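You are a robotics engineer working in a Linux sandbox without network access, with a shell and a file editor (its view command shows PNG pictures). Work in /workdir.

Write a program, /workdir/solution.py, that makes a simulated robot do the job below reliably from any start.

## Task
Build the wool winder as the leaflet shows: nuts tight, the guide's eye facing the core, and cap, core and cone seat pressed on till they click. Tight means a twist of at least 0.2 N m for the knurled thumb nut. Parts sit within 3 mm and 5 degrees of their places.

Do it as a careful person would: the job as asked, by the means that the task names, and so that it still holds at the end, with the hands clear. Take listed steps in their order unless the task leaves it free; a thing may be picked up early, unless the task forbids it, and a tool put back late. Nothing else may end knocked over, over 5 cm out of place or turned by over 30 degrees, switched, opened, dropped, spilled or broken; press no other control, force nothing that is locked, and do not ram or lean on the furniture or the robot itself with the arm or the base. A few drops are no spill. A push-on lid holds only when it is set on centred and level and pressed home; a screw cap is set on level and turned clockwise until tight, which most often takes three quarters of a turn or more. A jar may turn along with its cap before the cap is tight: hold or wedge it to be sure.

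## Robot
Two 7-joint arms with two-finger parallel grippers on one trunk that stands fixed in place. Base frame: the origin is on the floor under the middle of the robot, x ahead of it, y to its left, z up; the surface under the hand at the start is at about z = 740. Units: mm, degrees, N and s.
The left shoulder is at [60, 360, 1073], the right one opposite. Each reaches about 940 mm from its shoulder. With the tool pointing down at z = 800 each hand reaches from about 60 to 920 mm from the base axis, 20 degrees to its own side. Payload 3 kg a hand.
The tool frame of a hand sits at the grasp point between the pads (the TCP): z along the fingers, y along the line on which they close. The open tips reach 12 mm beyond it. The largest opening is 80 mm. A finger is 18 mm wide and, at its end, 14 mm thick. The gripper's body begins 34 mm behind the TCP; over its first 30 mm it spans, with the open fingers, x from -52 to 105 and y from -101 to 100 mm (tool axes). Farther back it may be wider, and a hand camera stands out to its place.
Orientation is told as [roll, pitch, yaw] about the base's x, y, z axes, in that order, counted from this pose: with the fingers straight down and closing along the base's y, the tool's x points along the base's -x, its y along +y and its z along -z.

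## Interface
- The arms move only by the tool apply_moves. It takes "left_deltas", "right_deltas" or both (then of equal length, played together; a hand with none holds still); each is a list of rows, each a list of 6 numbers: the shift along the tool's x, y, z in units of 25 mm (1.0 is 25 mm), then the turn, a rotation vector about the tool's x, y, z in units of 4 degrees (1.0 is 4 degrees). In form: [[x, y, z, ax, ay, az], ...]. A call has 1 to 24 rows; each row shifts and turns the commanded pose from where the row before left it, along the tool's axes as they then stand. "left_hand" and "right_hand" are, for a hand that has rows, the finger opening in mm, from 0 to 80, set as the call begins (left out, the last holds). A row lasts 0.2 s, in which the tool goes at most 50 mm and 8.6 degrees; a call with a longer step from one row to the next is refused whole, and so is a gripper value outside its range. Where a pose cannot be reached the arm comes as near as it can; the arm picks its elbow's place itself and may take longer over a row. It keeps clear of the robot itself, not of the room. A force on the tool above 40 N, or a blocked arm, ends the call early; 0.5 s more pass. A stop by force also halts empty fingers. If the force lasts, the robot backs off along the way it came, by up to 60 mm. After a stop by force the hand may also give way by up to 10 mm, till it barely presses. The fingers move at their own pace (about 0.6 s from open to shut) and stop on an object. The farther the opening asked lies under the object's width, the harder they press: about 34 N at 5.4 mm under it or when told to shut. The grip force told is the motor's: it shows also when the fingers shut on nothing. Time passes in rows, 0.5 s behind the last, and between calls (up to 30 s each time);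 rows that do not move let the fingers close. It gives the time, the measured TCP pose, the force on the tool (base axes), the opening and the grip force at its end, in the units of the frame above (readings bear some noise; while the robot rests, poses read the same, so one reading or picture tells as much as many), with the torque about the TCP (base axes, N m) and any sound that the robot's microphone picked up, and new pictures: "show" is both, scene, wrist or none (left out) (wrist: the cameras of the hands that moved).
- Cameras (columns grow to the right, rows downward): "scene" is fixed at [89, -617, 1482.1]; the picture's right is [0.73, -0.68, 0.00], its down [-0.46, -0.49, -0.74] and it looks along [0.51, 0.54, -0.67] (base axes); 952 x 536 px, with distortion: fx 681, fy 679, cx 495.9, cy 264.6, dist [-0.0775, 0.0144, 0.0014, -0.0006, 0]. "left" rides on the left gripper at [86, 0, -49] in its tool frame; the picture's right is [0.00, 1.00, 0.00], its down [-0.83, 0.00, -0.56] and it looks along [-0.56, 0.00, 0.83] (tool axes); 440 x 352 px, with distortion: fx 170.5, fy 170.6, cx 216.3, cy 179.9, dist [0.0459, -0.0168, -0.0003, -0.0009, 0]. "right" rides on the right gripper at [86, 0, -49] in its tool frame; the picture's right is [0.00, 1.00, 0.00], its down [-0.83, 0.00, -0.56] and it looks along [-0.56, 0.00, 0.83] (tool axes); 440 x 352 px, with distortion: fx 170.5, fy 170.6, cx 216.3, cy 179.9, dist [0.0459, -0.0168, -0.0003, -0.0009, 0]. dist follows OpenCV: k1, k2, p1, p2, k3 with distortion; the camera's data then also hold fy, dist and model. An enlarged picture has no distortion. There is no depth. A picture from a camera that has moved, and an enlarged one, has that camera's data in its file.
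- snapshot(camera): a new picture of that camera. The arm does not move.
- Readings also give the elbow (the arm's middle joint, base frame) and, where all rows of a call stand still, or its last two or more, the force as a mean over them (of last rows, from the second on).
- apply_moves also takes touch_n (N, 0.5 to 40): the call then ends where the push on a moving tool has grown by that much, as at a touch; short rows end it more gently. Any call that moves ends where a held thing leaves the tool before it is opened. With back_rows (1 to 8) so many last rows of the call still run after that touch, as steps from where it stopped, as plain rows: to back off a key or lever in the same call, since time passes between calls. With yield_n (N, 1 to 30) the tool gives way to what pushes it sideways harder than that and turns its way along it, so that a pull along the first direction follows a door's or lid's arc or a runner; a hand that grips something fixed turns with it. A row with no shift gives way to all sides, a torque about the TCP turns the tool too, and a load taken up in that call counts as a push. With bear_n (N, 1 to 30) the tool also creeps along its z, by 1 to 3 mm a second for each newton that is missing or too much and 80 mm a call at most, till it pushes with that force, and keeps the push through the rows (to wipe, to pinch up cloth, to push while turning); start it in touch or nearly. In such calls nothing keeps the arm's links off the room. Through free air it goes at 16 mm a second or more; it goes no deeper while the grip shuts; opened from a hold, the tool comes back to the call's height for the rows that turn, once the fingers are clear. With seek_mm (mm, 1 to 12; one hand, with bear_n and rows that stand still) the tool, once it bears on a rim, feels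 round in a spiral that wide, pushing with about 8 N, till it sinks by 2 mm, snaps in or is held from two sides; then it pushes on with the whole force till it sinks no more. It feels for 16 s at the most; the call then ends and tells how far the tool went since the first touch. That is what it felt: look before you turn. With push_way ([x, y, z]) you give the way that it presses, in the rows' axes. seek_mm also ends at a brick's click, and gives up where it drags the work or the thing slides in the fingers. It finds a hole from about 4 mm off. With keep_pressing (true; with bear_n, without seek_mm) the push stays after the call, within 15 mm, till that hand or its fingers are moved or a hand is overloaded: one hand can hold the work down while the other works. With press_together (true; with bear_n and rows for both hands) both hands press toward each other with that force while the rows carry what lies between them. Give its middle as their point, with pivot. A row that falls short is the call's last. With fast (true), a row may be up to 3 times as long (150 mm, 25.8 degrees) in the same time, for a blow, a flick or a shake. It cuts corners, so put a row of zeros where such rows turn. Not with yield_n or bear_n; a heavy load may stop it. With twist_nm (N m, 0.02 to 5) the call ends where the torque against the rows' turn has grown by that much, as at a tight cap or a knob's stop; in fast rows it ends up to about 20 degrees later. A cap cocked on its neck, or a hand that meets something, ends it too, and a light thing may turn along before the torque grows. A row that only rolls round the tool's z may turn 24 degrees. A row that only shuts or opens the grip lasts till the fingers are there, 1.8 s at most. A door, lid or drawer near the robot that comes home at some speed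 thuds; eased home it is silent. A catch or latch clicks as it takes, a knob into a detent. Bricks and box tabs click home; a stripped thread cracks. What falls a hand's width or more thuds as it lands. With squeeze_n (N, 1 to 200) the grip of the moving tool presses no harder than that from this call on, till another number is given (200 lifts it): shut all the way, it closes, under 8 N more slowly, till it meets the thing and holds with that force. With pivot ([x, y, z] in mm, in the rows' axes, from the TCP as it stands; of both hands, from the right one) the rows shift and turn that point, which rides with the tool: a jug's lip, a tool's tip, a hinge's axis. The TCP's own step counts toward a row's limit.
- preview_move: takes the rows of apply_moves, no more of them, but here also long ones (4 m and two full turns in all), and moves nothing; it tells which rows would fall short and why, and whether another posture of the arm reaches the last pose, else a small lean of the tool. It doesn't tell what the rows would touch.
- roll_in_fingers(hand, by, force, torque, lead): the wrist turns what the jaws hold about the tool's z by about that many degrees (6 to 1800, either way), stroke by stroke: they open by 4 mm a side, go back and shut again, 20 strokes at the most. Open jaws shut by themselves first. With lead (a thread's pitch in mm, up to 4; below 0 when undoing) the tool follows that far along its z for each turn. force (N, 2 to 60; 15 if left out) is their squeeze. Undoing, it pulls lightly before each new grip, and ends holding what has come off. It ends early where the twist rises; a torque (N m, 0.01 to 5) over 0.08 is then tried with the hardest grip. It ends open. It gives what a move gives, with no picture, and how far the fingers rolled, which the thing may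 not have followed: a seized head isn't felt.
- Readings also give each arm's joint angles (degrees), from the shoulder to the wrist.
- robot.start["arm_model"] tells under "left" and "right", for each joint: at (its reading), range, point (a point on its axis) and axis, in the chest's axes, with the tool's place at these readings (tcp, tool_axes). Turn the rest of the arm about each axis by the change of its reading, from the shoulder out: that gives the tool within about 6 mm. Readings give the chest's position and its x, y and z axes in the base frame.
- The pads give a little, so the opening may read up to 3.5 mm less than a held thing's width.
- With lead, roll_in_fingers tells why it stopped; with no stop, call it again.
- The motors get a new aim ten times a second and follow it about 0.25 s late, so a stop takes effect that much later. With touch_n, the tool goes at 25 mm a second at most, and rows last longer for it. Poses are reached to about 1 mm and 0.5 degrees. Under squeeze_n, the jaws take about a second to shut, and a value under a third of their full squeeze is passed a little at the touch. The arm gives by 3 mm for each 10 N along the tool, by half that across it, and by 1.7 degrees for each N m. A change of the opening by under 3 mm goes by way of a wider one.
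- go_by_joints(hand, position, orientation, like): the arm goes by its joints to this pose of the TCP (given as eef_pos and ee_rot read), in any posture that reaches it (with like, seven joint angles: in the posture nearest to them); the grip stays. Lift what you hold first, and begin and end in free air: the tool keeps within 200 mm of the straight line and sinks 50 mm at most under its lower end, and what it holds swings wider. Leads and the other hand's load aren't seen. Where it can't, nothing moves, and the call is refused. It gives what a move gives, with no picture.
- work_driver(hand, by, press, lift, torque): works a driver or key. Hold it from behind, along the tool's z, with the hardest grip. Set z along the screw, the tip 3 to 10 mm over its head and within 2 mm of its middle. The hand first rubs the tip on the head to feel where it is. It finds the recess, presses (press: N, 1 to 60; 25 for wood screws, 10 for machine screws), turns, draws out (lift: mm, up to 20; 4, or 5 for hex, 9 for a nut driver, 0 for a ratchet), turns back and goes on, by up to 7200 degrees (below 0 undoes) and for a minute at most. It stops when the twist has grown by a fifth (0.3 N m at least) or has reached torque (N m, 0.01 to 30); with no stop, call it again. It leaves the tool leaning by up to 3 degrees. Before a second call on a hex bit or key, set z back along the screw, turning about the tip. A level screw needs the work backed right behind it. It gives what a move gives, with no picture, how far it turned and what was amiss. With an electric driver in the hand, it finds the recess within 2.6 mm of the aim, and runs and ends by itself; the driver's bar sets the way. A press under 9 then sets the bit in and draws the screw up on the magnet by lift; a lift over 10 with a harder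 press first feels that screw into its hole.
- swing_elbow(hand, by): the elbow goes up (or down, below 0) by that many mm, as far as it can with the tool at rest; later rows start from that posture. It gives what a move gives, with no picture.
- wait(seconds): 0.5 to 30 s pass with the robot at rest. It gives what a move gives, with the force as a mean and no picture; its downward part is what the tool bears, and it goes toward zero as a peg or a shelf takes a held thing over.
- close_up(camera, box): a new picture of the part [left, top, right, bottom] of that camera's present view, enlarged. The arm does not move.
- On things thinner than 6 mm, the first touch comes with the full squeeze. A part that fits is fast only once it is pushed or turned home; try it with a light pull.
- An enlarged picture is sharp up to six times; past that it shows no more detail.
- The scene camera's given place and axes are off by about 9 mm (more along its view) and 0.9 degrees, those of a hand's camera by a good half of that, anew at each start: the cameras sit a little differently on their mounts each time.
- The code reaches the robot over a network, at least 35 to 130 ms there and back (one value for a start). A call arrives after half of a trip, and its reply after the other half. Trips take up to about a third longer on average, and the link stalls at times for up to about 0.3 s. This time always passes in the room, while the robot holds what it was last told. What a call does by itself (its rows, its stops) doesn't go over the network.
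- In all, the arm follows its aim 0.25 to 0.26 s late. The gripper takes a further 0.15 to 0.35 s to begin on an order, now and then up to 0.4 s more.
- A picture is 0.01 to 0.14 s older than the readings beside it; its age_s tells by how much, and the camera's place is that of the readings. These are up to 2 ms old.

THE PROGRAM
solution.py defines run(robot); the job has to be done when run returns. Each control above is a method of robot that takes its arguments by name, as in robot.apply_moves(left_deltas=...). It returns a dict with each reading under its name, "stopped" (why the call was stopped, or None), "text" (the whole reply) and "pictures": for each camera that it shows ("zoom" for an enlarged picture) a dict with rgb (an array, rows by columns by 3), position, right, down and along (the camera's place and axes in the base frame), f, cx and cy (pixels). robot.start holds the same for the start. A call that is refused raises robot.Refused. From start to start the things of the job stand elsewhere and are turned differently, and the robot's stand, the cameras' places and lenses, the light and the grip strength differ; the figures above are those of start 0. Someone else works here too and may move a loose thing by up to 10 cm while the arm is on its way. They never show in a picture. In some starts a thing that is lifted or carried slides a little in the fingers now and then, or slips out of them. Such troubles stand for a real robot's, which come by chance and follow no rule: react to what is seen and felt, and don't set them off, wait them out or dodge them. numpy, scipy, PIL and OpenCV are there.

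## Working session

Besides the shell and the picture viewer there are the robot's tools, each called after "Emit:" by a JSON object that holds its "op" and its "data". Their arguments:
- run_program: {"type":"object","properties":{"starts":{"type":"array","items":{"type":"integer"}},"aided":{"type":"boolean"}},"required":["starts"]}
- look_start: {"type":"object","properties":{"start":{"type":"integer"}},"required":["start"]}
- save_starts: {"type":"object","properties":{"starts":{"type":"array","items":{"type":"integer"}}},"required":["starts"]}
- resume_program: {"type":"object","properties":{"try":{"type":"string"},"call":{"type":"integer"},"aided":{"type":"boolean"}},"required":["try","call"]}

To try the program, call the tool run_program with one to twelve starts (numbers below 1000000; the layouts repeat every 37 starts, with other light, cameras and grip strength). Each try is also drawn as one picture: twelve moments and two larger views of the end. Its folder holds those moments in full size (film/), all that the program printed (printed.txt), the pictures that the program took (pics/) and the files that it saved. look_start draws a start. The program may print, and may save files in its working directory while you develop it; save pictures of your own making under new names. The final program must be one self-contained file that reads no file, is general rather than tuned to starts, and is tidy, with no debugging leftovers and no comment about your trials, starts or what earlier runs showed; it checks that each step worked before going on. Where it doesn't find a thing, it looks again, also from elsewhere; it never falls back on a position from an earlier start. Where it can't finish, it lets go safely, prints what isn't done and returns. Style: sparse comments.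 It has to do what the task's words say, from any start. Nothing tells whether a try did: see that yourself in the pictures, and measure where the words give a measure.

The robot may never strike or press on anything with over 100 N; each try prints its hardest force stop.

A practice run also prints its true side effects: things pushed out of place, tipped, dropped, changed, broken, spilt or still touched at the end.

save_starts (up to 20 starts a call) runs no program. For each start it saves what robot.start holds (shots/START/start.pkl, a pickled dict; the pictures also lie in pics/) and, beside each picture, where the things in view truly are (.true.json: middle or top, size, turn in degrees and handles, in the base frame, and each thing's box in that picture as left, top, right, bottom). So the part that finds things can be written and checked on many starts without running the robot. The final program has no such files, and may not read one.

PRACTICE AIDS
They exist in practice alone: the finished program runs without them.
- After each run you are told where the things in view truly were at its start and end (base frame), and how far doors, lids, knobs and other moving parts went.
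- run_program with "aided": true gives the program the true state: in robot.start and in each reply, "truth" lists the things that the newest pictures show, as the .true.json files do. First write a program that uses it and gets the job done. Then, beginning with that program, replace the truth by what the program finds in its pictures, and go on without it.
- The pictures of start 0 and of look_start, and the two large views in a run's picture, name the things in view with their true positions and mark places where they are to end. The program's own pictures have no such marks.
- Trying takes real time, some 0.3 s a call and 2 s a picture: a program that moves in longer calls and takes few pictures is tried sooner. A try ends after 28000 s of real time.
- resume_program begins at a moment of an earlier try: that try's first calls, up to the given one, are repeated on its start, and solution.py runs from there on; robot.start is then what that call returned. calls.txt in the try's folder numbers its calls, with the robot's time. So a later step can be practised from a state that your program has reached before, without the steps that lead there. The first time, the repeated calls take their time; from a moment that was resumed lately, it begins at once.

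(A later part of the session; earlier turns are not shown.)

```bash
cd /workdir/dev; cat m_models.py m_arm.py
```

```text
# ---------------------------------------------------------------- the winder's parts

TABLE = 740.0
PLATE = 12.0
STUD_1, AXLE_A, AXLE_B, AXLE_C, STUD_2 = (-55, 0), (0, 0), (60.7, 0), (97.3, 0), (151.2, 0)
PEG, TENSION_STUD, SOCKET = (231.6, 0), (186.3, -65.3), (97.3, -70.3)
BASE_OUTLINE = rectangle(-84.1, 265.8, -94.8, 44.3)
COVER_OUTLINE = rectangle(-70.3, 166.4, -26.1, 26.1)
LABEL = rectangle(-58.9, 45.6, -84.5, -62.1)

# where the fingers can close: a line from z0 to z1, the width there and the ways to close
Hold = namedtuple('Hold', 'z0 z1 width at turns', defaults=((0, 0), tuple(range(0, 360, 15))))


class Kind:
    def __init__(self, name, shape, colours='', holds=(), count=1, period=0, tone=(0, 9), flips=False,
                 clarity=1.0, step=3.5):
        self.name, self.shape, self.holds, self.count = name, shape, holds, count
        self.colours, self.trim = (names.split() for names in colours.partition('+')[::2])
        self.period, self.tone, self.flips, self.clarity = period, tone, flips, clarity
        self.round = period < 180
        self.corners, self.cloud = shape.corners, shape.cloud(step)
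        self.middle = (self.corners.min(0) + self.corners.max(0)) / 2
        self.radius = np.linalg.norm(self.corners - self.middle, axis=1).max()
        self.height = self.corners[:, 2].max()
        sides = np.sort(np.ptp(self.corners, axis=0))
        self.areas = 0.6 * sides[0] * sides[1], sides[1] * sides[2]

    def resting(self, R, level=TABLE):
        return Pose([0, 0, level - (self.corners @ R[2]).min()], R)

    def mass(self):
        weights = [ConvexHull(piece).volume for piece in self.shape.pieces]
        return np.average([piece.mean(0) for piece in self.shape.pieces], 0, weights)

    def rests(self):
        """The ways in which it can lie on a flat surface, the usual one first."""
        hull, mass = ConvexHull(self.corners), self.mass
        ups = []
        for face, corners in zip(hull.equations, self.corners[hull.simplices]):
            foot = mass - face[:3] * (face[:3] @ mass + face[3])
            share = np.linalg.lstsq(np.r_[corners.T, [[1, 1, 1]]], np.r_[foot, 1], rcond=None)[0]
            up = np.array([np.hypot(*face[:2]), 0, -face[2]]) if self.round else -face[:3]
            if share.min() > -0.12 and all(angle_between(up, other) > 9 for other in ups):
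                ups.append(up)
        return [swing(up, UP) for up in sorted(ups, key=lambda up: -up[2]) if not (self.flips and up[2] < -0.5)]


def tube(radius, height, bore):
    return Shape().drum(radius, 0, height).ring(bore, height, n=24)


def gear(teeth, tip, hub, hexagon):
    shape = Shape().solid(polygon(tip - 2, 24), 0, 10)
    for k in range(teeth):
        Q = rot_z(360 * k / teeth)
        for side in (1, -1):
            shape.line(Q @ [tip - 3.2, side * 1.58, 10], Q @ [tip - 0.3, side * 0.83, 10], 2)
        shape.line(Q @ [tip, -0.83, 10], Q @ [tip, 0.83, 10], 1)
    if hexagon:
        return shape.drum(hub, 10, 32).prism(polygon(9.35, 6, phase=30), 32, 44).ring(4.05, 44, n=24)
    return shape.drum(hub, 10, 22).ring(4.05, 22, n=24)


def spring_shape():
    shape = tube(6.55, 17.6, 4.7)
    for k in range(5):
        shape.ring(6.55, 1.6 + 3.2 * k, n=18)
    return shape


def cover_shape():
    shape = Shape().prism(COVER_OUTLINE, 0, 6, 30)
    for at, r in ((STUD_1, 3.47), (AXLE_A, 11.57), (AXLE_B, 4.44), (AXLE_C, 11.57), (STUD_2, 3.47)):
        shape.ring(r, 6, at, 24)
    return shape


def crank_shape():
    knob = (44.3, 0)
    shape = tube(14.42, 23.9, 4.3).prism(rectangle(12, 51.6, -7.5, 7.5), 17.5, 23.2, 12)
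    shape.cone(5.6, 23.2, 10, 32, knob, 3).cone(10, 32, 10, 56.1, knob)
    return shape.cone(10, 56.1, 8, 57.5, knob, 2).ring(8, 57.5, knob, 24)


def guide_shape():
    shape = Shape().prism(rectangle(-7.45, 7.45, -7.45, 7.45), 18.7, 47.3, 12).cone(2.4, 47.3, 2.4, 90, n=24)
    return shape.prism(rectangle(-4.9, 4.9, -4.9, 4.9), 0, 18.7, 10).hoop(10.85, 5.4, 103.5)


def fittings_shape():
    shape = Shape().outline(LABEL, PLATE - 0.3, 20).solid(LABEL, PLATE - 1, PLATE - 0.6)
    for at, r, top in ((STUD_1, 3, 59.1), (AXLE_A, 4, 79.7), (AXLE_B, 4, 45.6), (AXLE_C, 4, 55.6),
                       (STUD_2, 3, 59.1), (PEG, 5, 25.2), (TENSION_STUD, 3, 75.1)):
        shape.cone(r, PLATE, r, top - 0.4, at, 12).ring(r - 1.15, top, at, 14)
    for at in (AXLE_A, AXLE_B, AXLE_C):
        shape.ring(6.85, 13.6, at, 20).solid(polygon(6.85, 10, at), PLATE, 13.4)
    shape.drum(10.9, PLATE, 23.7, TENSION_STUD).prism(rectangle(-11, 11, -11, 11) + SOCKET, PLATE, 29.6)
    shape.outline(rectangle(-5.35, 5.35, -5.35, 5.35) + SOCKET, 29.6)
    return shape.solid(rectangle(-108, -84, -39, -11), 0, 8).solid(rectangle(266, 290, -39, -11), 0, 8)


def rack_shape():
    shape = Shape().prism(rectangle(-30.1, 30.1, -20.3, 147), 0, 7, 20).prism(rectangle(-11, 11, -11, 11), 7, 25)
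    shape.drum(2.4, 7, 20, (0, 39), 12).drum(3.65, 7, 28, (0, 80.5), 12)
    return shape.prism(rectangle(-14, 14, 121, 130.5), 7, 24)


def stand_shape():
    shape = Shape().solid(rectangle(-28, 132, -5, 5), 0, 14)
    return shape.solid(rectangle(-34.5, -21.5, -35, 35), 0, 14).solid(rectangle(125.5, 138.5, -35, 35), 0, 14)


def leaflet_shape():
    shape = Shape()
    shape.pieces.append(np.r_[at_height(rectangle(-212, 212, -2, 200), 0),
                              at_height(rectangle(-212, 212, 130, 200), 275)])
    return shape


BLACK, GREY, WHITE = (0, 0.62), (0.35, 1.6), (0.7, 9)
WHITE_GEAR = Kind('white gear', gear(36, 37.85, 11, True), 'plain', [Hold(11, 32, 22)], period=60, tone=WHITE)
YELLOW_GEAR = Kind('yellow gear', gear(24, 25.8, 9, False), 'yellow', [Hold(11, 22, 18), Hold(0, 10, 51)],
                   period=15)
ORANGE_GEAR = Kind('orange gear', gear(12, 13.8, 11, True), 'red wood', [Hold(11, 32, 22), Hold(0, 10, 27)], period=60)
SPACER = Kind('spacer', tube(8, 25, 3.45), 'plain', [Hold(0, 25, 16)], 2, tone=BLACK, flips=True)
COVER = Kind('gear cover', cover_shape(), 'plain', [Hold(0, 6, 52.2, (u, 0), (0, 180)) for u in (48, 36, 60, 24, 76)],
             period=360, tone=WHITE, flips=True, step=5)
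NUT = Kind('thumb nut', Shape().cone(7.6, 0, 7.6, 5.2, n=3).ring(7.6, 0).ring(3.1, 0, n=24).drum(13.35, 5.2, 16.2)
           .ring(3.3, 16.2, n=24), 'plain', [Hold(5.2, 16.2, 26.5)], 3, tone=GREY)
CRANK = Kind('crank', crank_shape(), 'red + plain', [Hold(0, 24, 29), Hold(32, 56, 20, (44.3, 0))], period=360)
PLATTER = Kind('platter', Shape().drum(14.25, 0, 12.5).drum(26.9, 12.5, 20.85).drum(11.45, 20.85, 38.6)
               .cone(11.45, 38.6, 9.25, 41.3, n=2).ring(9.25, 41.3), 'plain',
               [Hold(22, 38.6, 23), Hold(0, 12, 28.5), Hold(12.5, 20.85, 54)], tone=BLACK)
CAP = Kind('axle cap', Shape().drum(8.95, 0, 13).cone(8.95, 13, 5, 16, n=3).ring(5, 16, n=24), 'plain',
           [Hold(0, 13, 18)], tone=BLACK)
CORE = Kind('core', Shape().drum(26, 0, 7.9).drum(16.9, 7.9, 20.1).cone(16.9, 20.1, 14.45, 80.4, n=20)
            .ring(14.45, 80.4).cone(14.45, 80.4, 12, 82, n=1), 'teal',
            [Hold(55, 80, 30), Hold(9, 40, 33.5), Hold(0, 7.9, 52)])
DISC = Kind('tension disc', Shape().solid(polygon(6, 12), 0, 9.05).drum(14, 1.2, 7.85).ring(3.55, 9.1, n=24),
            'plain', [Hold(1.2, 7.85, 28)], 2, tone=WHITE, flips=True)
SPRING = Kind('tension spring', spring_shape(), 'plain', [Hold(0, 17.6, 13)], tone=GREY, flips=True,
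              clarity=0.7)
CONE = Kind('cone seat', Shape().drum(25, 0, 15.2).cone(25, 15.2, 23, 26.4, n=5).cone(23, 26.4, 14.45, 35.75, n=5)
            .ring(14.45, 35.75), 'plain', [Hold(0, 18, 50)], tone=GREY, clarity=0.8)
GUIDE = Kind('yarn guide', guide_shape(), 'green + plain',
             [Hold(91, 116, 5.4, (0, 0), (0, 180)), Hold(19, 47, 15, (0, 0), (0, 90, 180, 270))], period=180)
SOCKET_RIM = Kind('socket', Shape().outline(polygon(9.75, 6, phase=30), 0, 14).solid(polygon(14, 6), 1, 2), period=60)
FITTINGS = fittings_shape()
BASE = Kind('base', fittings_shape().outline(BASE_OUTLINE, PLATE - 0.8, 60).solid(BASE_OUTLINE, 0, PLATE - 0.6),
            'blue', period=360, step=4)
RACK = Kind('rack', rack_shape(), 'wood', period=360, step=5)
STAND = Kind('stand', stand_shape(), 'wood', period=360, step=5)
LEAFLET = Kind('leaflet', leaflet_shape(), 'plain blue teal green red yellow wood', period=360, step=5)
WALL = Kind('wall', Shape().solid(rectangle(-950, 950, 200, 215), 699, 700), step=5)
PARTS = (WHITE_GEAR, YELLOW_GEAR, ORANGE_GEAR, SPACER, COVER, NUT, CRANK, PLATTER, CAP, CORE, DISC, SPRING, CONE,
         GUIDE)


def alikes(kind):
    return next((group for group in ((NUT, DISC), (SPACER, CAP, SPRING)) if kind in group), (kind,))


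class Seat:
    """A part's place on the base: its height there, and the height at which it first meets the work."""

    def __init__(self, kind, at, height, entry, finish=None, drop=0.0):
        self.kind, self.at, self.height, self.entry, self.finish, self.drop = kind, at, height, entry, finish, drop
        self.thing, self.done = None, False

    def covers(self, other):
        under_cover = other.at[1] == 0 and other.at != PEG
        return self.height > other.height and (self.at == other.at or other.height <= 37 <= self.height
                                               and under_cover and self.at[1] == 0)


def leaflet_steps():
    return [Seat(WHITE_GEAR, AXLE_A, 14, 79.7), Seat(YELLOW_GEAR, AXLE_B, 14, 45.6), Seat(ORANGE_GEAR, AXLE_C, 14, 55.6),
            Seat(SPACER, STUD_1, 12, 59.1), Seat(SPACER, STUD_2, 12, 59.1), Seat(COVER, AXLE_A, 37, 79.7),
            Seat(NUT, STUD_1, 43, 59.1, 'screw'), Seat(NUT, STUD_2, 43, 59.1, 'screw'),
            Seat(CRANK, AXLE_A, 46, 79.7), Seat(PLATTER, AXLE_C, 46, 58),
            Seat(CAP, AXLE_A, 70.5, 79.7, 'press'), Seat(CORE, AXLE_C, 67, 87.3, 'press'),
            Seat(DISC, TENSION_STUD, 24, 75.1, drop=6.5), Seat(DISC, TENSION_STUD, 33, 75.1),
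            Seat(SPRING, TENSION_STUD, 42, 75.1), Seat(NUT, TENSION_STUD, 59.6, 75.1, 'screw'),
            Seat(CONE, PEG, 12, 25.2, 'press'), Seat(GUIDE, SOCKET, 12, 29.6)]


# the gear whose turn decides how a part must be turned, and the part's step: a tooth or a side of the hexagon
KEYED = {YELLOW_GEAR: (WHITE_GEAR, 15), ORANGE_GEAR: (YELLOW_GEAR, 30), CRANK: (WHITE_GEAR, 60),
         PLATTER: (ORANGE_GEAR, 60)}
TOOTH = {WHITE_GEAR: 10, YELLOW_GEAR: 15, ORANGE_GEAR: 30}


# ---------------------------------------------------------------- the arms

LENS = Pose([86, 0, -49], np.array([[0, 1, 0], [-0.829, 0, -0.559], [-0.559, 0, 0.829]]).T)
STRETCH = 711.0
ROLLS = (-197.0, 107.0)


class Trouble(Exception):
    """A step did not work; it may be tried again."""


class Slipped(Trouble):
    pass


class Blocked(Trouble):
    pass


def note(*words):
    pass


@functools.lru_cache(None)
def fingers(opening):
    shape, h = Shape(), opening / 2
    for side in (1, -1):
        tip = rectangle(-9, 9, side * h, side * (h + 14.5))
        knuckle = rectangle(-10.5, 10.5, side * (h + 9), side * (h + 27.5))
        shape.solid(tip, -8, 12).solid(knuckle, -34, -22)
        shape.pieces.append(np.r_[at_height(knuckle, -22), at_height(tip, -8)])
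    return shape


PALM = (Shape().solid(rectangle(-23, 23, -101, 101), -70, -34).solid(rectangle(-32, 32, -101, 101), -100, -55)
        .solid(rectangle(-56, -23, -17, 17), -90, -50).solid(rectangle(68, 116, -23, 23), -97, -44)
        .solid(rectangle(23, 68, -20, 20), -100, -62))
WRIST = (Shape().solid(polygon(52, 12), -170, -100).solid(rectangle(-35, 35, -95, 95), -165, -100)
         .solid(polygon(75, 12), -280, -170))
HAND_CLOUD = np.r_[PALM.cloud(8), WRIST.cloud(25)]
HAND_CLOUD = HAND_CLOUD[np.maximum(PALM.distance(HAND_CLOUD), -HAND_CLOUD[:, 2] - 101) > -1]
# balls that fill the wrist's bend and the forearm's end: outward from the tool's axis, aside, toward the elbow
BEND = np.array([(88, 10, 0), (88, -35, 0), (88, -80, 0), (78, 35, 0), (60, -100, 0), (105, -45, 0), (88, -20, 70)])
UNDERSIDE = np.r_[at_height(polygon(16, 4), -52), at_height(polygon(40, 9), -35)]
FINGER_CLOUD = np.r_[fingers(0).cloud(4.5), fingers(0).corners]
FINGER_CLOUD = FINGER_CLOUD[np.abs(FINGER_CLOUD[:, 1]) > 3]


def hand_cloud(opening):
    return np.r_[FINGER_CLOUD + np.sign(FINGER_CLOUD) * [0, opening / 2, 0], HAND_CLOUD]


def pointing_down(p, yaw=0.0, pitch=0.0):
    return Pose(p, rot_z(yaw) @ turn([0, pitch, 0]) @ TOOL_DOWN)


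def backed(tool, by):
    return tool.shifted(-tool.axis * by)


def stacked(poses):
    return np.array([pose.p for pose in poses]), np.array([pose.R for pose in poses])


class Arm:
    def __init__(self, robot, side):
        self.robot, self.side, self.sign = robot, side, 1 if side == 'left' else -1
        self.shoulder = np.array([60.0, 360.0 * self.sign, 1073.0])
        self.park = pointing_down([430, 480 * self.sign, 1030])
        self.camera, self.optics = Camera(), robot.start['pictures'][side]
        self.load = self.grip = self.base = None
        self.clicks = 0
        self.read(robot.start)
        self.aim, self.held_width = self.pose, 0.0

    def read(self, reply):
        def reading(name):
            return reply[f'{self.side}_{name}']

        R = Rotation.from_euler('xyz', reading('ee_rot'), degrees=True).as_matrix() @ TOOL_DOWN
        self.pose, self.joints = Pose(reading('eef_pos'), R), list(reading('joint angles'))
        self.force, self.torque = np.array(reading('contact_force')), np.array(reading('wrist_torque'))
        self.width, self.text, self.stopped = reading('gripper_width'), reply['text'], reply['stopped']
        heard = str(reply.get('heard'))
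        self.clicks += heard.count('snap') - heard.count('pop')
        if self.load:
            self.load.pose = self.pose @ self.grip

    def posture(self, p, R):
        """How far the arm is stretched and its last joint is turned with the tool at these poses."""
        z = R[..., 2]
        back = self.shoulder - (p - 207 * z)
        along = (back * z).sum(-1)
        stretch = np.hypot(np.linalg.norm(back - along[..., None] * z, axis=-1) - 88, along)
        back = back + 150 * UP
        roll = self.sign * np.degrees(np.arctan2((back * R[..., 1]).sum(-1), (back * R[..., 0]).sum(-1)))
        return stretch, wrap(roll + 45) - 45

    def wrist(self, p, R):
        """Points under the wrist's bend, with the tool at these poses."""
        z = R[..., 2]
        back = unit(self.shoulder + 150 * UP - (p - 207 * z))
        aside = unit(np.cross(z, back))
        centres = BEND @ np.stack([np.cross(aside, z), aside, back], -2) + (p - 207 * z)[..., None, :]
        return (centres[..., None, :] + UNDERSIDE).reshape(*p.shape[:-1], -1, 3)

    def strain(self, p, R, give=0.0):
        """Zero for easy poses, more near the arm's limits, infinite beyond them."""
        stretch, roll = self.posture(p, R)
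        room = np.minimum(roll - ROLLS[0], ROLLS[1] - roll) - 20 * np.hypot(R[..., 0, 2], R[..., 1, 2])
        cost = np.maximum(stretch - 685, 0) / 12 + np.maximum(30 - room, 0) / 15
        return np.where((stretch < STRETCH) & (stretch > 230) & (room > -give), cost, np.inf)

    def effort(self, goal):
        """Roughly the seconds that it takes to get to a pose."""
        rolls = self.posture(*stacked([self.aim, goal]))[1]
        return max(norm(goal.p - self.aim.p) / 240, abs(rolls[1] - rolls[0]) / 42) / 3

    def glide(self, a, b):
        """Poses from a to b, rolling the way that the last joint allows."""
        lean = turn_of(swing(a.axis, b.axis))
        spin = Pose(R=(turn(lean) @ a.R).T @ b.R).yaw
        options = []
        for angle in (spin, spin - np.copysign(360, spin)):
            count = int(max(norm(b.p - a.p) / 8, np.hypot(angle, norm(lean)) / 2.5)) + 2
            poses = [Pose(a.p + t * (b.p - a.p), turn(t * lean) @ a.R @ rot_z(t * angle))
                     for t in np.linspace(0, 1, count)]
            options.append((np.abs(np.diff(self.posture(*stacked(poses))[1])).max() > 90, abs(angle), poses))
        return min(options, key=lambda option: option[:2])[2]

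    def rows(self, path, mm, degrees):
        """Rows along a path, none longer than given; a pose given twice is a stop at a corner."""
        rows, last, spent = [], self.aim, 0.0

        def step_to(pose):
            nonlocal last, spent
            rows.append(np.r_[last.inv(pose.p) / 25, turn_of(last.R.T @ pose.R) / 4].tolist())
            last, spent = pose, 0.0

        for a, b in zip([self.aim] + path, path):
            vector = turn_of(a.R.T @ b.R)
            length, done = max(norm(b.p - a.p) / mm, norm(vector) / degrees), 0.0
            while spent + length - done > 1:
                done += 1 - spent
                step_to(Pose(a.p + (b.p - a.p) * done / length, a.R @ turn(vector * done / length)))
            spent += length - done
            if a is b and spent:
                step_to(b)
                step_to(b)
        step_to(path[-1])
        return rows

    def play(self, rows, opening=None, **options):
        """Plays rows; tells whether they ran to their end."""
        if opening is not None:
            options[f'{self.side}_hand'] = float(np.clip(opening, 0, 80))
        for i in range(0, len(rows), 24):
            self.read(self.robot.apply_moves(**{f'{self.side}_deltas': rows[i:i + 24]}, **options))
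            for row in np.array(rows[i:i + 24]):
                self.aim = self.aim @ Pose(row[:3] * 25, turn(row[3:] * 4))
            cut_short = bool(self.stopped) or 'out of reach' in self.text
            if 'on the row' in self.text:
                self.aim = Pose(self.pose.p, self.aim.R if not np.any(np.array(rows)[:, 3:]) else self.pose.R)
            elif cut_short or 'bear_n' in options or 'yield_n' in options:
                self.aim = self.pose
            if self.load and self.width < max(self.held_width - 5, 2):
                raise Slipped(f'the {self.load.kind.name} left the fingers')
            if cut_short:
                return False
        return True

    def go(self, path, opening=None, mm=48.0, degrees=8.3, **options):
        path = path if isinstance(path, list) else [path]
        return self.play(self.rows(path, mm, degrees), opening, **options)

    def pause(self, rows=1, opening=None, **options):
        return self.play([[0.0] * 6] * rows, opening, **options)

    def roll(self, angle, step=24.0, **options):
        count = int(abs(angle) / step) + 1
        return self.play([[0.0] * 5 + [float(angle) / count / 4]] * count, **options)

    def tighten(self, angle, torque):
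        """Turns a nut by an angle at most, with the hardest grip; tells whether the twist rose to this torque."""
        self.read(self.robot.roll_in_fingers(hand=self.side, by=int(angle), force=60, torque=torque, lead=1.0))
        note('  tighten', torque, [x for x in self.text.split('\n') if x.startswith(('fingers', 'stopped', 'heard'))])
        self.rebase()
        return 'torque asked' in (self.stopped or '')

    def rebase(self):
        """Counts the next move from where the tool is, so that it makes up for the error so far."""
        self.aim = self.pose

    @property
    def wound(self):
        return abs(self.joints[0]) > 110 or max(abs(self.joints[2]), abs(self.joints[4])) > 70

    def unwind(self):
        """Goes by the joints to the parking place, with the elbow straight up."""
        like = [18.0 * self.sign, -25.0, 0.0, 148.0, 0.0, 57.0, 18.0 * self.sign]
        self.read(self.robot.go_by_joints(hand=self.side, position=self.park.p.tolist(), orientation=[0.0] * 3, like=like))
        self.rebase()

    def would_reach(self, *goals):
        path = [pose for a, b in zip((self.aim,) + goals, goals) for pose in self.glide(a, b)]
        stops = [self.aim] + path[len(path) % 20 or 1::len(path) // 20 + 1] + path[-1:]
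        rows = [np.r_[a.inv(b.p) / 25, turn_of(a.R.T @ b.R) / 4].tolist() for a, b in zip(stops, stops[1:])]
        return 'would fall short' not in self.robot.preview_move(**{f'{self.side}_deltas': rows})['text']

    def picture(self, box):
        reply = self.robot.close_up(camera=self.side, box=[int(x) for x in box])
        return View(reply['pictures']['zoom'], self.camera, (fingers(round(self.width)), self.pose))

    def look(self, points, margin=8.0):
        """An enlarged picture that holds these points."""
        q = (self.pose @ LENS @ Pose(self.camera.mount[:3], turn(self.camera.mount[3:6]))).inv(points)
        depth = np.maximum(q[:, 2:], 20)
        flat = q[:, :2] / depth
        r2 = np.minimum((flat ** 2).sum(1, keepdims=True), 2)
        f, (k1, k2) = self.optics['f'], self.optics['dist'][:2]
        pixels = f * flat * (1 + k1 * r2 + k2 * r2 ** 2) + [self.optics['cx'], self.optics['cy']]
        size = np.array(self.optics['rgb'].shape[1::-1])
        low, high = (np.clip(x, 0, size) for x in (pixels.min(0), pixels.max(0)))
        extent = size * np.clip(((high - low + 2 * f * margin / depth.mean()) / size).max(), 1 / 5.5, 1)
        corner = np.clip((low + high - extent) / 2, 0, size - extent)
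        return self.picture(np.r_[corner, corner + extent])
```

```bash
cd /workdir/dev; cat m_vision.py; cat hook.py exp4.py ed.py
```

```text
# ---------------------------------------------------------------- pictures

# log(red / green) and log(blue / green) of each colour, with the table's as the camera's white balance
TABLE_CHROMA = np.array([-0.25, -0.21])
CHROMAS = [('table', -0.25, -0.21), ('table', -0.43, -0.38), ('plain', 0.0, 0.0), ('plain', 0.0, -0.1),
           ('blue', -0.3, 0.24), ('blue', -0.55, 0.35), ('teal', -0.8, 0.0), ('teal', -1.3, 0.02),
           ('green', -0.85, -0.75), ('yellow', 0.2, -1.15), ('yellow', 0.3, -1.7), ('red', 0.9, -0.7),
           ('red', 0.65, -0.15), ('red', 1.2, -0.2), ('wood', 0.28, -0.5)]
COLOURS = ['table', 'blue', 'plain', 'teal', 'green', 'yellow', 'red', 'wood']
FAINT = 0.25
WIDE = (4, 3, 2, 1.4, 0.9, 0.6)


def chroma_of(rgb):
    soft = cv2.GaussianBlur(rgb.astype(np.float32), (0, 0), 0.8) + 5
    return np.log(soft[..., ::2] / soft[..., 1:2]), soft.mean(2)


class Camera:
    """What is known of a hand's camera: how it sits on its mount and how it shows the table."""

    def __init__(self):
        self.mount, self.tint, self.light = np.zeros(7), np.zeros(2), 140.0

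    def balance(self, views):
        chroma, light = (np.concatenate(x) for x in zip(*(chroma_of(view.rgb[::2, ::2]) for view in views)))
        green = (chroma[..., 0] < -0.08) & (chroma[..., 1] < -0.04) & (light > 50)
        if green.any():
            self.tint, self.light = np.median(chroma[green], 0) - TABLE_CHROMA, np.median(light[green])


class View:
    """A picture without distortion and the camera that took it."""

    def __init__(self, picture, camera, hand):
        self.rgb, self.camera, self.hand = np.ascontiguousarray(picture['rgb']), camera, hand
        self.f, self.c = picture['f'], np.array([picture['cx'], picture['cy']])
        axes = Rotation.from_matrix(np.c_[picture['right'], picture['down'], picture['along']])
        self.given = Pose(picture['position'], axes.as_matrix())
        self.size = np.array(self.rgb.shape[1::-1])
        self.blockers = [hand]
        self.soft = cv2.GaussianBlur(np.sqrt(self.rgb.astype(np.float32) + 12), (0, 0), 0.9)
        self.update()

    def update(self):
        mount = self.camera.mount
        self.pose = self.given @ Pose(mount[:3], turn(mount[3:6]))
        self.focal = self.f * (1 + mount[6] / 100)

    def sorted(self):
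        """Each pixel's colour, its brightness as a share of the table's around it, and whether it is bluish."""
        chroma, light = chroma_of(self.rgb)
        chroma -= self.camera.tint.astype(np.float32)
        nearest = np.argmin([(chroma[..., 0] - a) ** 2 + (chroma[..., 1] - b) ** 2 for _, a, b in CHROMAS], 0)
        names = np.array([COLOURS.index(name) for name, _, _ in CHROMAS], np.uint8)[nearest]
        table = ((names == COLOURS.index('table')) & (light > 35)).astype(np.float32)
        weight, total = (cv2.blur(x, (151, 151)) for x in (table, table * light))
        tone = light * (weight + 0.01) / (total + 0.008 * self.camera.light)
        names[(tone < 0.3) & (names <= COLOURS.index('blue'))] = COLOURS.index('plain')
        return names, tone, (chroma[..., 1] - chroma[..., 0] > 0.13) & (tone > 0.5)

    def grain(self):
        """The way of the edge at each pixel, as a doubled angle, with a length under one."""
        gx, gy = (cv2.Sobel(self.soft, -1, a, 1 - a, scale=1 / 8) for a in (1, 0))
        xx, yy, xy = (gx * gx).sum(2), (gy * gy).sum(2), (gx * gy).sum(2)
        return np.dstack([xx - yy, 2 * xy]) / (xx + yy + FAINT ** 2)[..., None]

    def mask(self, *colours):
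        return np.isin(COLOURS, colours)[self.sorted[0]]

    def project(self, points):
        q = (np.asarray(points, float) - self.pose.p) @ self.pose.R
        scale = self.focal / np.maximum(q[..., 2], 1.0)
        return np.stack([q[..., 0] * scale + self.c[0], q[..., 1] * scale + self.c[1]], -1)

    def rays(self, pixels):
        d = (np.asarray(pixels, float) - self.c) / self.focal
        return np.concatenate([d, np.ones_like(d[..., :1])], -1) @ self.pose.R.T

    def on_level(self, pixels, z):
        d = self.rays(pixels)
        return self.pose.p + d * (z - self.pose.p[2]) / np.minimum(d[..., 2:], -1e-3)

    def scale(self, point):
        """Pixels per mm at a point."""
        return self.focal / max((point - self.pose.p) @ self.pose.axis, 1.0)

    def inside(self, pixels, border=2):
        return ((pixels >= border) & (pixels <= self.size - 1 - border)).all(-1)

    def shows(self, points, border=2):
        """The share of these points that lie in the picture."""
        return self.inside(self.project(points), border).mean()

    def sees(self, points):
        """The share of these points that lie in the picture and behind nothing."""
        seen = self.inside(self.project(points))
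        for shape, pose in self.blockers:
            seen[seen] = ~shape.hides(pose.inv(points[seen]), pose.inv(self.pose.p), 0.3)
        return seen.mean()

    def showing(self, mask):
        """This view with a mask for its picture."""
        view = copy.copy(self)
        view.soft = cv2.GaussianBlur(np.dstack([mask * np.float32(3)] * 3), (0, 0), 1.2)
        return view

    def silhouette(self, shape, pose):
        mask = np.zeros(self.size[::-1], np.uint8)
        pixels = (np.clip(self.project(pose(shape.corners)), -2e4, 2e4) * 16).astype(np.int32)
        for piece in np.split(pixels, np.cumsum([len(piece) for piece in shape.pieces[:-1]], dtype=int)):
            cv2.fillConvexPoly(mask, cv2.convexHull(piece), 1, shift=4)
        return mask.view(bool)


class Edges:
    """Where a picture should show the edges of a shape, and what it shows across them."""

    STEP = 0.5

    def __init__(self, view, shape, pose):
        eye = pose.inv(view.pose.p)
        points, tangents = shape.edges(eye)
        world = pose(points)
        pixels = view.project(world)
        along = view.project(world + tangents @ pose.R.T * 0.1) - pixels
        self.scale = view.scale(world.mean(0))
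        keep = view.inside(pixels, 3) & (np.linalg.norm(along, axis=1) > 0.025 * self.scale)
        keep[keep] = ~shape.hides(points[keep], eye)
        for other, place in view.blockers:
            keep[keep] = ~other.hides(place.inv(world[keep]), place.inv(view.pose.p), 0.3)
        self.view, self.points = view, points[keep]
        self.world, self.pixels, self.normals = world[keep], pixels[keep], unit(along[keep][:, ::-1] * [1, -1])
        self.offsets = self.strength = self.ridge = None

    def support(self, shifts=((0, 0, 0),)):
        """For each shift, how well the picture's edges follow the shape's: about 0 for chance, 1 at best."""
        if len(self.points) < 8:
            return np.zeros(len(shifts))
        some = slice(None, None, len(self.points) // 200 + 1)
        view, (nx, ny) = self.view, self.normals[some].T
        points, shifts = np.float32(view.pose.inv(self.world[some])), np.float32(np.array(shifts) @ view.pose.R)
        x, y, z = (points[:, i] + shifts[:, [i]] for i in range(3))
        x, y = (np.float32(view.focal) * q / z + np.float32(c) for q, c in zip((x, y), view.c))
        grain = cv2.remap(view.grain, x, y, cv2.INTER_LINEAR).reshape(len(shifts), -1)
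        return grain @ np.float32(np.c_[nx * nx - ny * ny, 2 * nx * ny]).ravel() / len(points)

    def sample(self, reach):
        half = int(max(reach * self.scale, 3) / self.STEP) + 2
        self.offsets = np.arange(-half, half + 1) * self.STEP
        steps = np.arange(-half - 1, half + 2) * self.STEP
        x, y = (np.float32(self.pixels[:, [i]] + steps * self.normals[:, [i]]) for i in (0, 1))
        nx, ny = np.float32(self.normals.T[..., None])
        profile = sum(cv2.remap(self.view.soft, x + k * ny, y - k * nx, cv2.INTER_CUBIC,
                                borderMode=cv2.BORDER_REPLICATE) for k in (-1.6, 0, 1.6)) / 3
        self.strength = s = np.sqrt((profile[:, 2:] - profile[:, :-2]) ** 2 @ np.ones(3, np.float32))
        self.ridge = np.zeros_like(s)
        self.ridge[:, 1:-1] = np.sqrt(s[:, 1:-1]) * ((s[:, 1:-1] >= s[:, :-2]) & (s[:, 1:-1] > s[:, 2:]))
        return self

    def shift(self, pose):
        return ((self.view.project(pose(self.points)) - self.pixels) * self.normals).sum(1)

    def peaks(self, around, spread):
        """For each point the offset of the best edge near an offset, and its weight."""
        s = self.strength
        merit = self.ridge * np.exp(-0.5 * ((self.offsets - around[:, None]).astype(np.float32) / spread) ** 2)
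        k = np.clip(merit.argmax(1), 1, s.shape[1] - 2)
        i = np.arange(len(k))
        a, b, c = s[i, k - 1], s[i, k], s[i, k + 1]
        offset = self.offsets[k] + self.STEP * np.clip((c - a) / np.maximum(2 * (2 * b - a - c), 1e-6), -1, 1)
        return offset, b ** 2 / (b ** 2 + FAINT ** 2) * (self.ridge[i, k] > 0)


def support(views, kind, pose):
    edges = [Edges(view, kind.shape, pose) for view in views]
    return sum(e.support()[0] * len(e.points) for e in edges) / max(sum(len(e.points) for e in edges), 1)


def snap(view, kind, poses, radius, ways=((1, 0, 0), (0, 1, 0))):
    """The pose, among these and their shifts along two ways, whose edges the picture shows best."""
    step = max(1.5 / view.scale(poses[0](kind.middle)), radius / 24)
    count = int(radius / step)
    grid = (np.indices((2 * count + 1,) * 2).reshape(2, -1).T - count) * step
    grid = grid[np.hypot(*grid.T) <= radius]
    shifts, toll = grid @ np.array(ways, float), 0.03 * (grid ** 2).sum(1) / max(radius, 1) ** 2
    scores = np.array([Edges(view, kind.shape, pose).support(shifts) - toll for pose in poses])
    i, k = np.unravel_index(scores.argmax(), scores.shape)
    return poses[i].shifted(shifts[k])


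def adjust(views, shape, place, spreads, reaches, x=None):
    """Fits the argument of place, which gives the shape's pose, to the edges in the views."""
    prior = 1 / np.array(spreads, float) ** 2
    x = np.zeros(len(prior)) if x is None else x
    for reach in reaches:
        pose = place(x)
        edges = [e.sample(2 * reach) for e in (Edges(view, shape, pose) for view in views) if len(e.points)]
        if not edges:
            break
        J = np.array([np.concatenate([e.shift(pose) for e in edges])
                      for pose in map(place, x + 0.02 * np.eye(len(x)))]).T / 0.02
        counts = [len(e.points) for e in edges]
        scale = np.repeat([e.scale for e in edges], counts)
        noise = np.maximum(0.3 * scale, 1.2) * max(reach, 1)
        d = np.zeros(len(x))
        for _ in range(4):
            now = np.split(J @ d, np.cumsum(counts)[:-1])
            offset, weight = np.hstack([e.peaks(c, max(reach * e.scale, 1.2)) for e, c in zip(edges, now)])
            weight = weight / (noise * (1 + ((offset - J @ d) / np.maximum(reach * scale / 2, 0.6)) ** 2)) ** 2
            d = np.linalg.solve(J.T @ (J * weight[:, None]) + np.diag(prior), J.T @ (weight * offset) - prior * x)
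        x = x + d
    place(x)
    return x


def refine(views, kind, pose, spreads, axes=np.eye(3), reaches=(1.6, 0.9, 0.6)):
    """Fits a pose; the spreads tell how far it may shift along the axes and turn about them."""
    middle = pose(kind.middle)

    def place(x):
        vector = axes @ x[3:]
        if not kind.period:
            vector = vector - pose.axis * (vector @ pose.axis)
        return pose.turned(vector, middle).shifted(axes @ x[:3])

    return place(adjust(views, kind.shape, place, spreads, reaches))


def spins(kind, pose, step=2.0, span=None):
    """The pose turned about the part's own axis, in steps."""
    span = kind.period if span is None else span
    return [pose @ Pose(R=rot_z(a)) for a in np.arange(-span / 2, span / 2 + 0.1, step)]


def centre_of(mask):
    x, y, w, h = cv2.boundingRect(mask.view(np.uint8))
    m = cv2.moments(mask[y:y + h + 1, x:x + w + 1].astype(np.uint8), True)
    return np.array([m['m10'], m['m01']]) / max(m['m00'], 1) + [x, y]


class Blob:
    """A patch of a part's main colour; where the picture is not 'telling', a part could hide."""

    def __init__(self, view, mask, telling):
        self.view, self.mask, self.telling = view, mask, telling | mask
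        self.centre, self.area = centre_of(mask), np.count_nonzero(mask)

    def shown(self, kind, pose):
        return self.view.silhouette(kind.shape, pose) & self.telling

    def overlap(self, kind, pose):
        whole = self.view.silhouette(kind.shape, pose)
        shown = whole & self.telling
        share = np.count_nonzero(shown) / max(np.count_nonzero(whole), 1)
        return np.count_nonzero(shown & self.mask) / np.count_nonzero(shown | self.mask) * min(1, 0.3 + share)

    def place(self, kind, pose):
        """The pose shifted on its level till the part covers the patch."""
        middle = pose(kind.middle)
        aim = self.view.on_level(self.centre, middle[2])
        pose = pose.shifted(aim - middle)
        for _ in range(2):
            shown = self.shown(kind, pose)
            if shown.any():
                pose = pose.shifted(aim - self.view.on_level(centre_of(shown), middle[2]))
        return pose

    def fits_tone(self, kind):
        tone = np.percentile(self.view.sorted[1][self.mask], 60)
        return float(np.clip(1 - 3 * max(kind.tone[0] - tone, tone - kind.tone[1]), 0.3, 1))


def disc_of(radius):
    return cv2.getStructuringElement(cv2.MORPH_ELLIPSE, (2 * int(radius) + 1,) * 2)


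# ---- development hook
import pickle as _pickle, time as _time, traceback as _tb
np.set_printoptions(precision=2, suppress=True, linewidth=200)
class _Logged:
    def __init__(s, robot):
        s._r, s.start, s.Refused, s.log, s.clock = robot, robot.start, robot.Refused, open('log.pkl', 'wb'), robot.start['clock']
        s.truth = {}
        s._put('start', {}, robot.start)
    def _put(s, name, k, r):
        r = dict(r)
        r['pictures'] = {n: {**p, 'rgb': cv2.imencode('.png', np.ascontiguousarray(p['rgb']))[1]} for n, p in (r.get('pictures') or {}).items()}
        _pickle.dump((name, k, r), s.log); s.log.flush()
    def __getattr__(s, name):
        def call(**k):
            r = getattr(s._r, name)(**k)
            s.clock = r.get('clock', s.clock); s.n = s.__dict__.get('n', 0) + 1
            s._put(name, k, r)
            return r
        return call
_notes = open('notes.txt', 'w') if __name__ != 'sol' else None
def _fmt(w):
    if isinstance(w, (float, np.floating)): return round(float(w), 2)
    if isinstance(w, (tuple, list)): return '(' + ' '.join(str(_fmt(x)) for x in w) + ')'
    return w
def note(*words):
    print('[%d %.0fs]' % (ROBOT.__dict__.get('n', 0), ROBOT.clock), *map(_fmt, words), file=_notes, flush=True)
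cv2.setNumThreads(1)
_KINDS = {k.name: k for k in PARTS + (BASE, LEAFLET, WALL, RACK, STAND)}
def _state(job):
    w = job.world; P = lambda p: p and (p.p, p.R)
    return dict(things=[(t.kind.name, P(t.pose), {k.name: v for k, v in t.scores.items()}, t.seat and job.seats.index(t.seat)) for t in w.things],
                done=[s.done for s in job.seats], table=w.table,
                arms=[(vars(a.camera), P(a.base), P(a.aim), P(a.pose), a.width, a.load and w.things.index(a.load), P(a.grip), a.held_width) for a in w.arms])
def _restore(job, st, live=False):
    w = job.world; P = lambda p: p and Pose(*p)
    w.things, w.table, w.surveyed = [], st['table'], True
    for name, pose, scores, seat in st['things']:
        t = Thing(_KINDS[name], P(pose)); t.scores = {_KINDS[k]: v for k, v in scores.items()}; w.things.append(t)
        if seat is not None: t.seat = job.seats[seat]; t.seat.thing = t
    for s, d in zip(job.seats, st['done']): s.done = d
    w.base, w.rack = w.parts(BASE)[0], w.parts(RACK)[0]
    for a, (cam, base, aim, pose, width, load, grip, held) in zip(w.arms, st['arms']):
        vars(a.camera).update(cam); a.base = P(base)
        if not live: a.aim, a.pose, a.width = P(aim), P(pose), width
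        a.load, a.grip, a.held_width = (None if load is None else w.things[load]), P(grip), held
def _saving(f):
    def g(self, *a, **k):
        if type(ROBOT).__name__ != 'Replay':
            _pickle.dump(_state(self), open('state_%d.pkl' % ROBOT.__dict__.get('n', 0), 'wb'))
        if f.__name__ != 'recover': note('==', f.__name__, a[0].kind.name)
        return f(self, *a, **k)
    return g
for _n in ('fit', 'press', 'screw', 'recover'): setattr(Job, _n, _saving(getattr(Job, _n)))
_run = run
def run(robot):
    global ROBOT
    ROBOT = robot if type(robot).__name__ == 'Replay' else _Logged(robot)
    t = _time.process_time()
    try:
        _run(ROBOT)
    except Exception:
        if type(robot).__name__ == 'Replay': raise
        note(_tb.format_exc()); print(_tb.format_exc()[-600:])
    print('cpu %.0f s, clock %.0f s' % (_time.process_time() - t, ROBOT.clock))
import os
_start=int(os.getcwd().split('start')[-1])
_DROPS={76:{COVER:(0,-38,0),GUIDE:(0,-90,0)},39:{COVER:(0,-122,-50),GUIDE:(-40,0,0)},41:{COVER:(0,45,0)},42:{COVER:(10,-10,0),GUIDE:(30,-120,0)}}.get(_start,{})
_MISAIM={41:(3.5,0),37:(-2.5,2)}.get(_start)
_aim=Job.aim
def _dropping(self,arm,seat,goal,check=True):
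    global _MISAIM
    goal=_aim(self,arm,seat,goal,check)
    if seat.kind in _DROPS:
        d=_DROPS.pop(seat.kind);w=self.world;thing=arm.load
        w.travel(arm,goal.raised(seat.entry+8-seat.height).shifted(w.base.pose.R@d)@arm.grip.inv);note('DROP',thing.kind.name,thing.centre)
        arm.load=None;arm.play([[0.]*6]*3,min(arm.held_width+25,80));arm.load=thing
        raise Slipped('dropped on purpose')
    if seat.kind is GUIDE and _MISAIM:
        arm.grip=arm.grip.shifted([*_MISAIM,0]);_MISAIM=None;note('MISAIM')
    return goal
Job.aim=_dropping
def sub(s,a,b,new):
    assert s.count(a)==1,(a,s.count(a))
    i=s.index(a);j=s.index(b,i+1) if b else len(s)
    return s[:i]+new+s[j:]
def rep(s,a,b):
    assert s.count(a)==1,(a,s.count(a));return s.replace(a,b)
class F:
    def __init__(s,n): s.n=f'/workdir/dev/m_{n}.py';s.s=open(s.n).read()
    def rep(s,a,b): s.s=rep(s.s,a,b);return s
    def sub(s,a,b,new): s.s=sub(s.s,a,b,new);return s
    def __enter__(s): return s
    def __exit__(s,e,*a):
        if e is None: open(s.n,'w').write(s.s)
```

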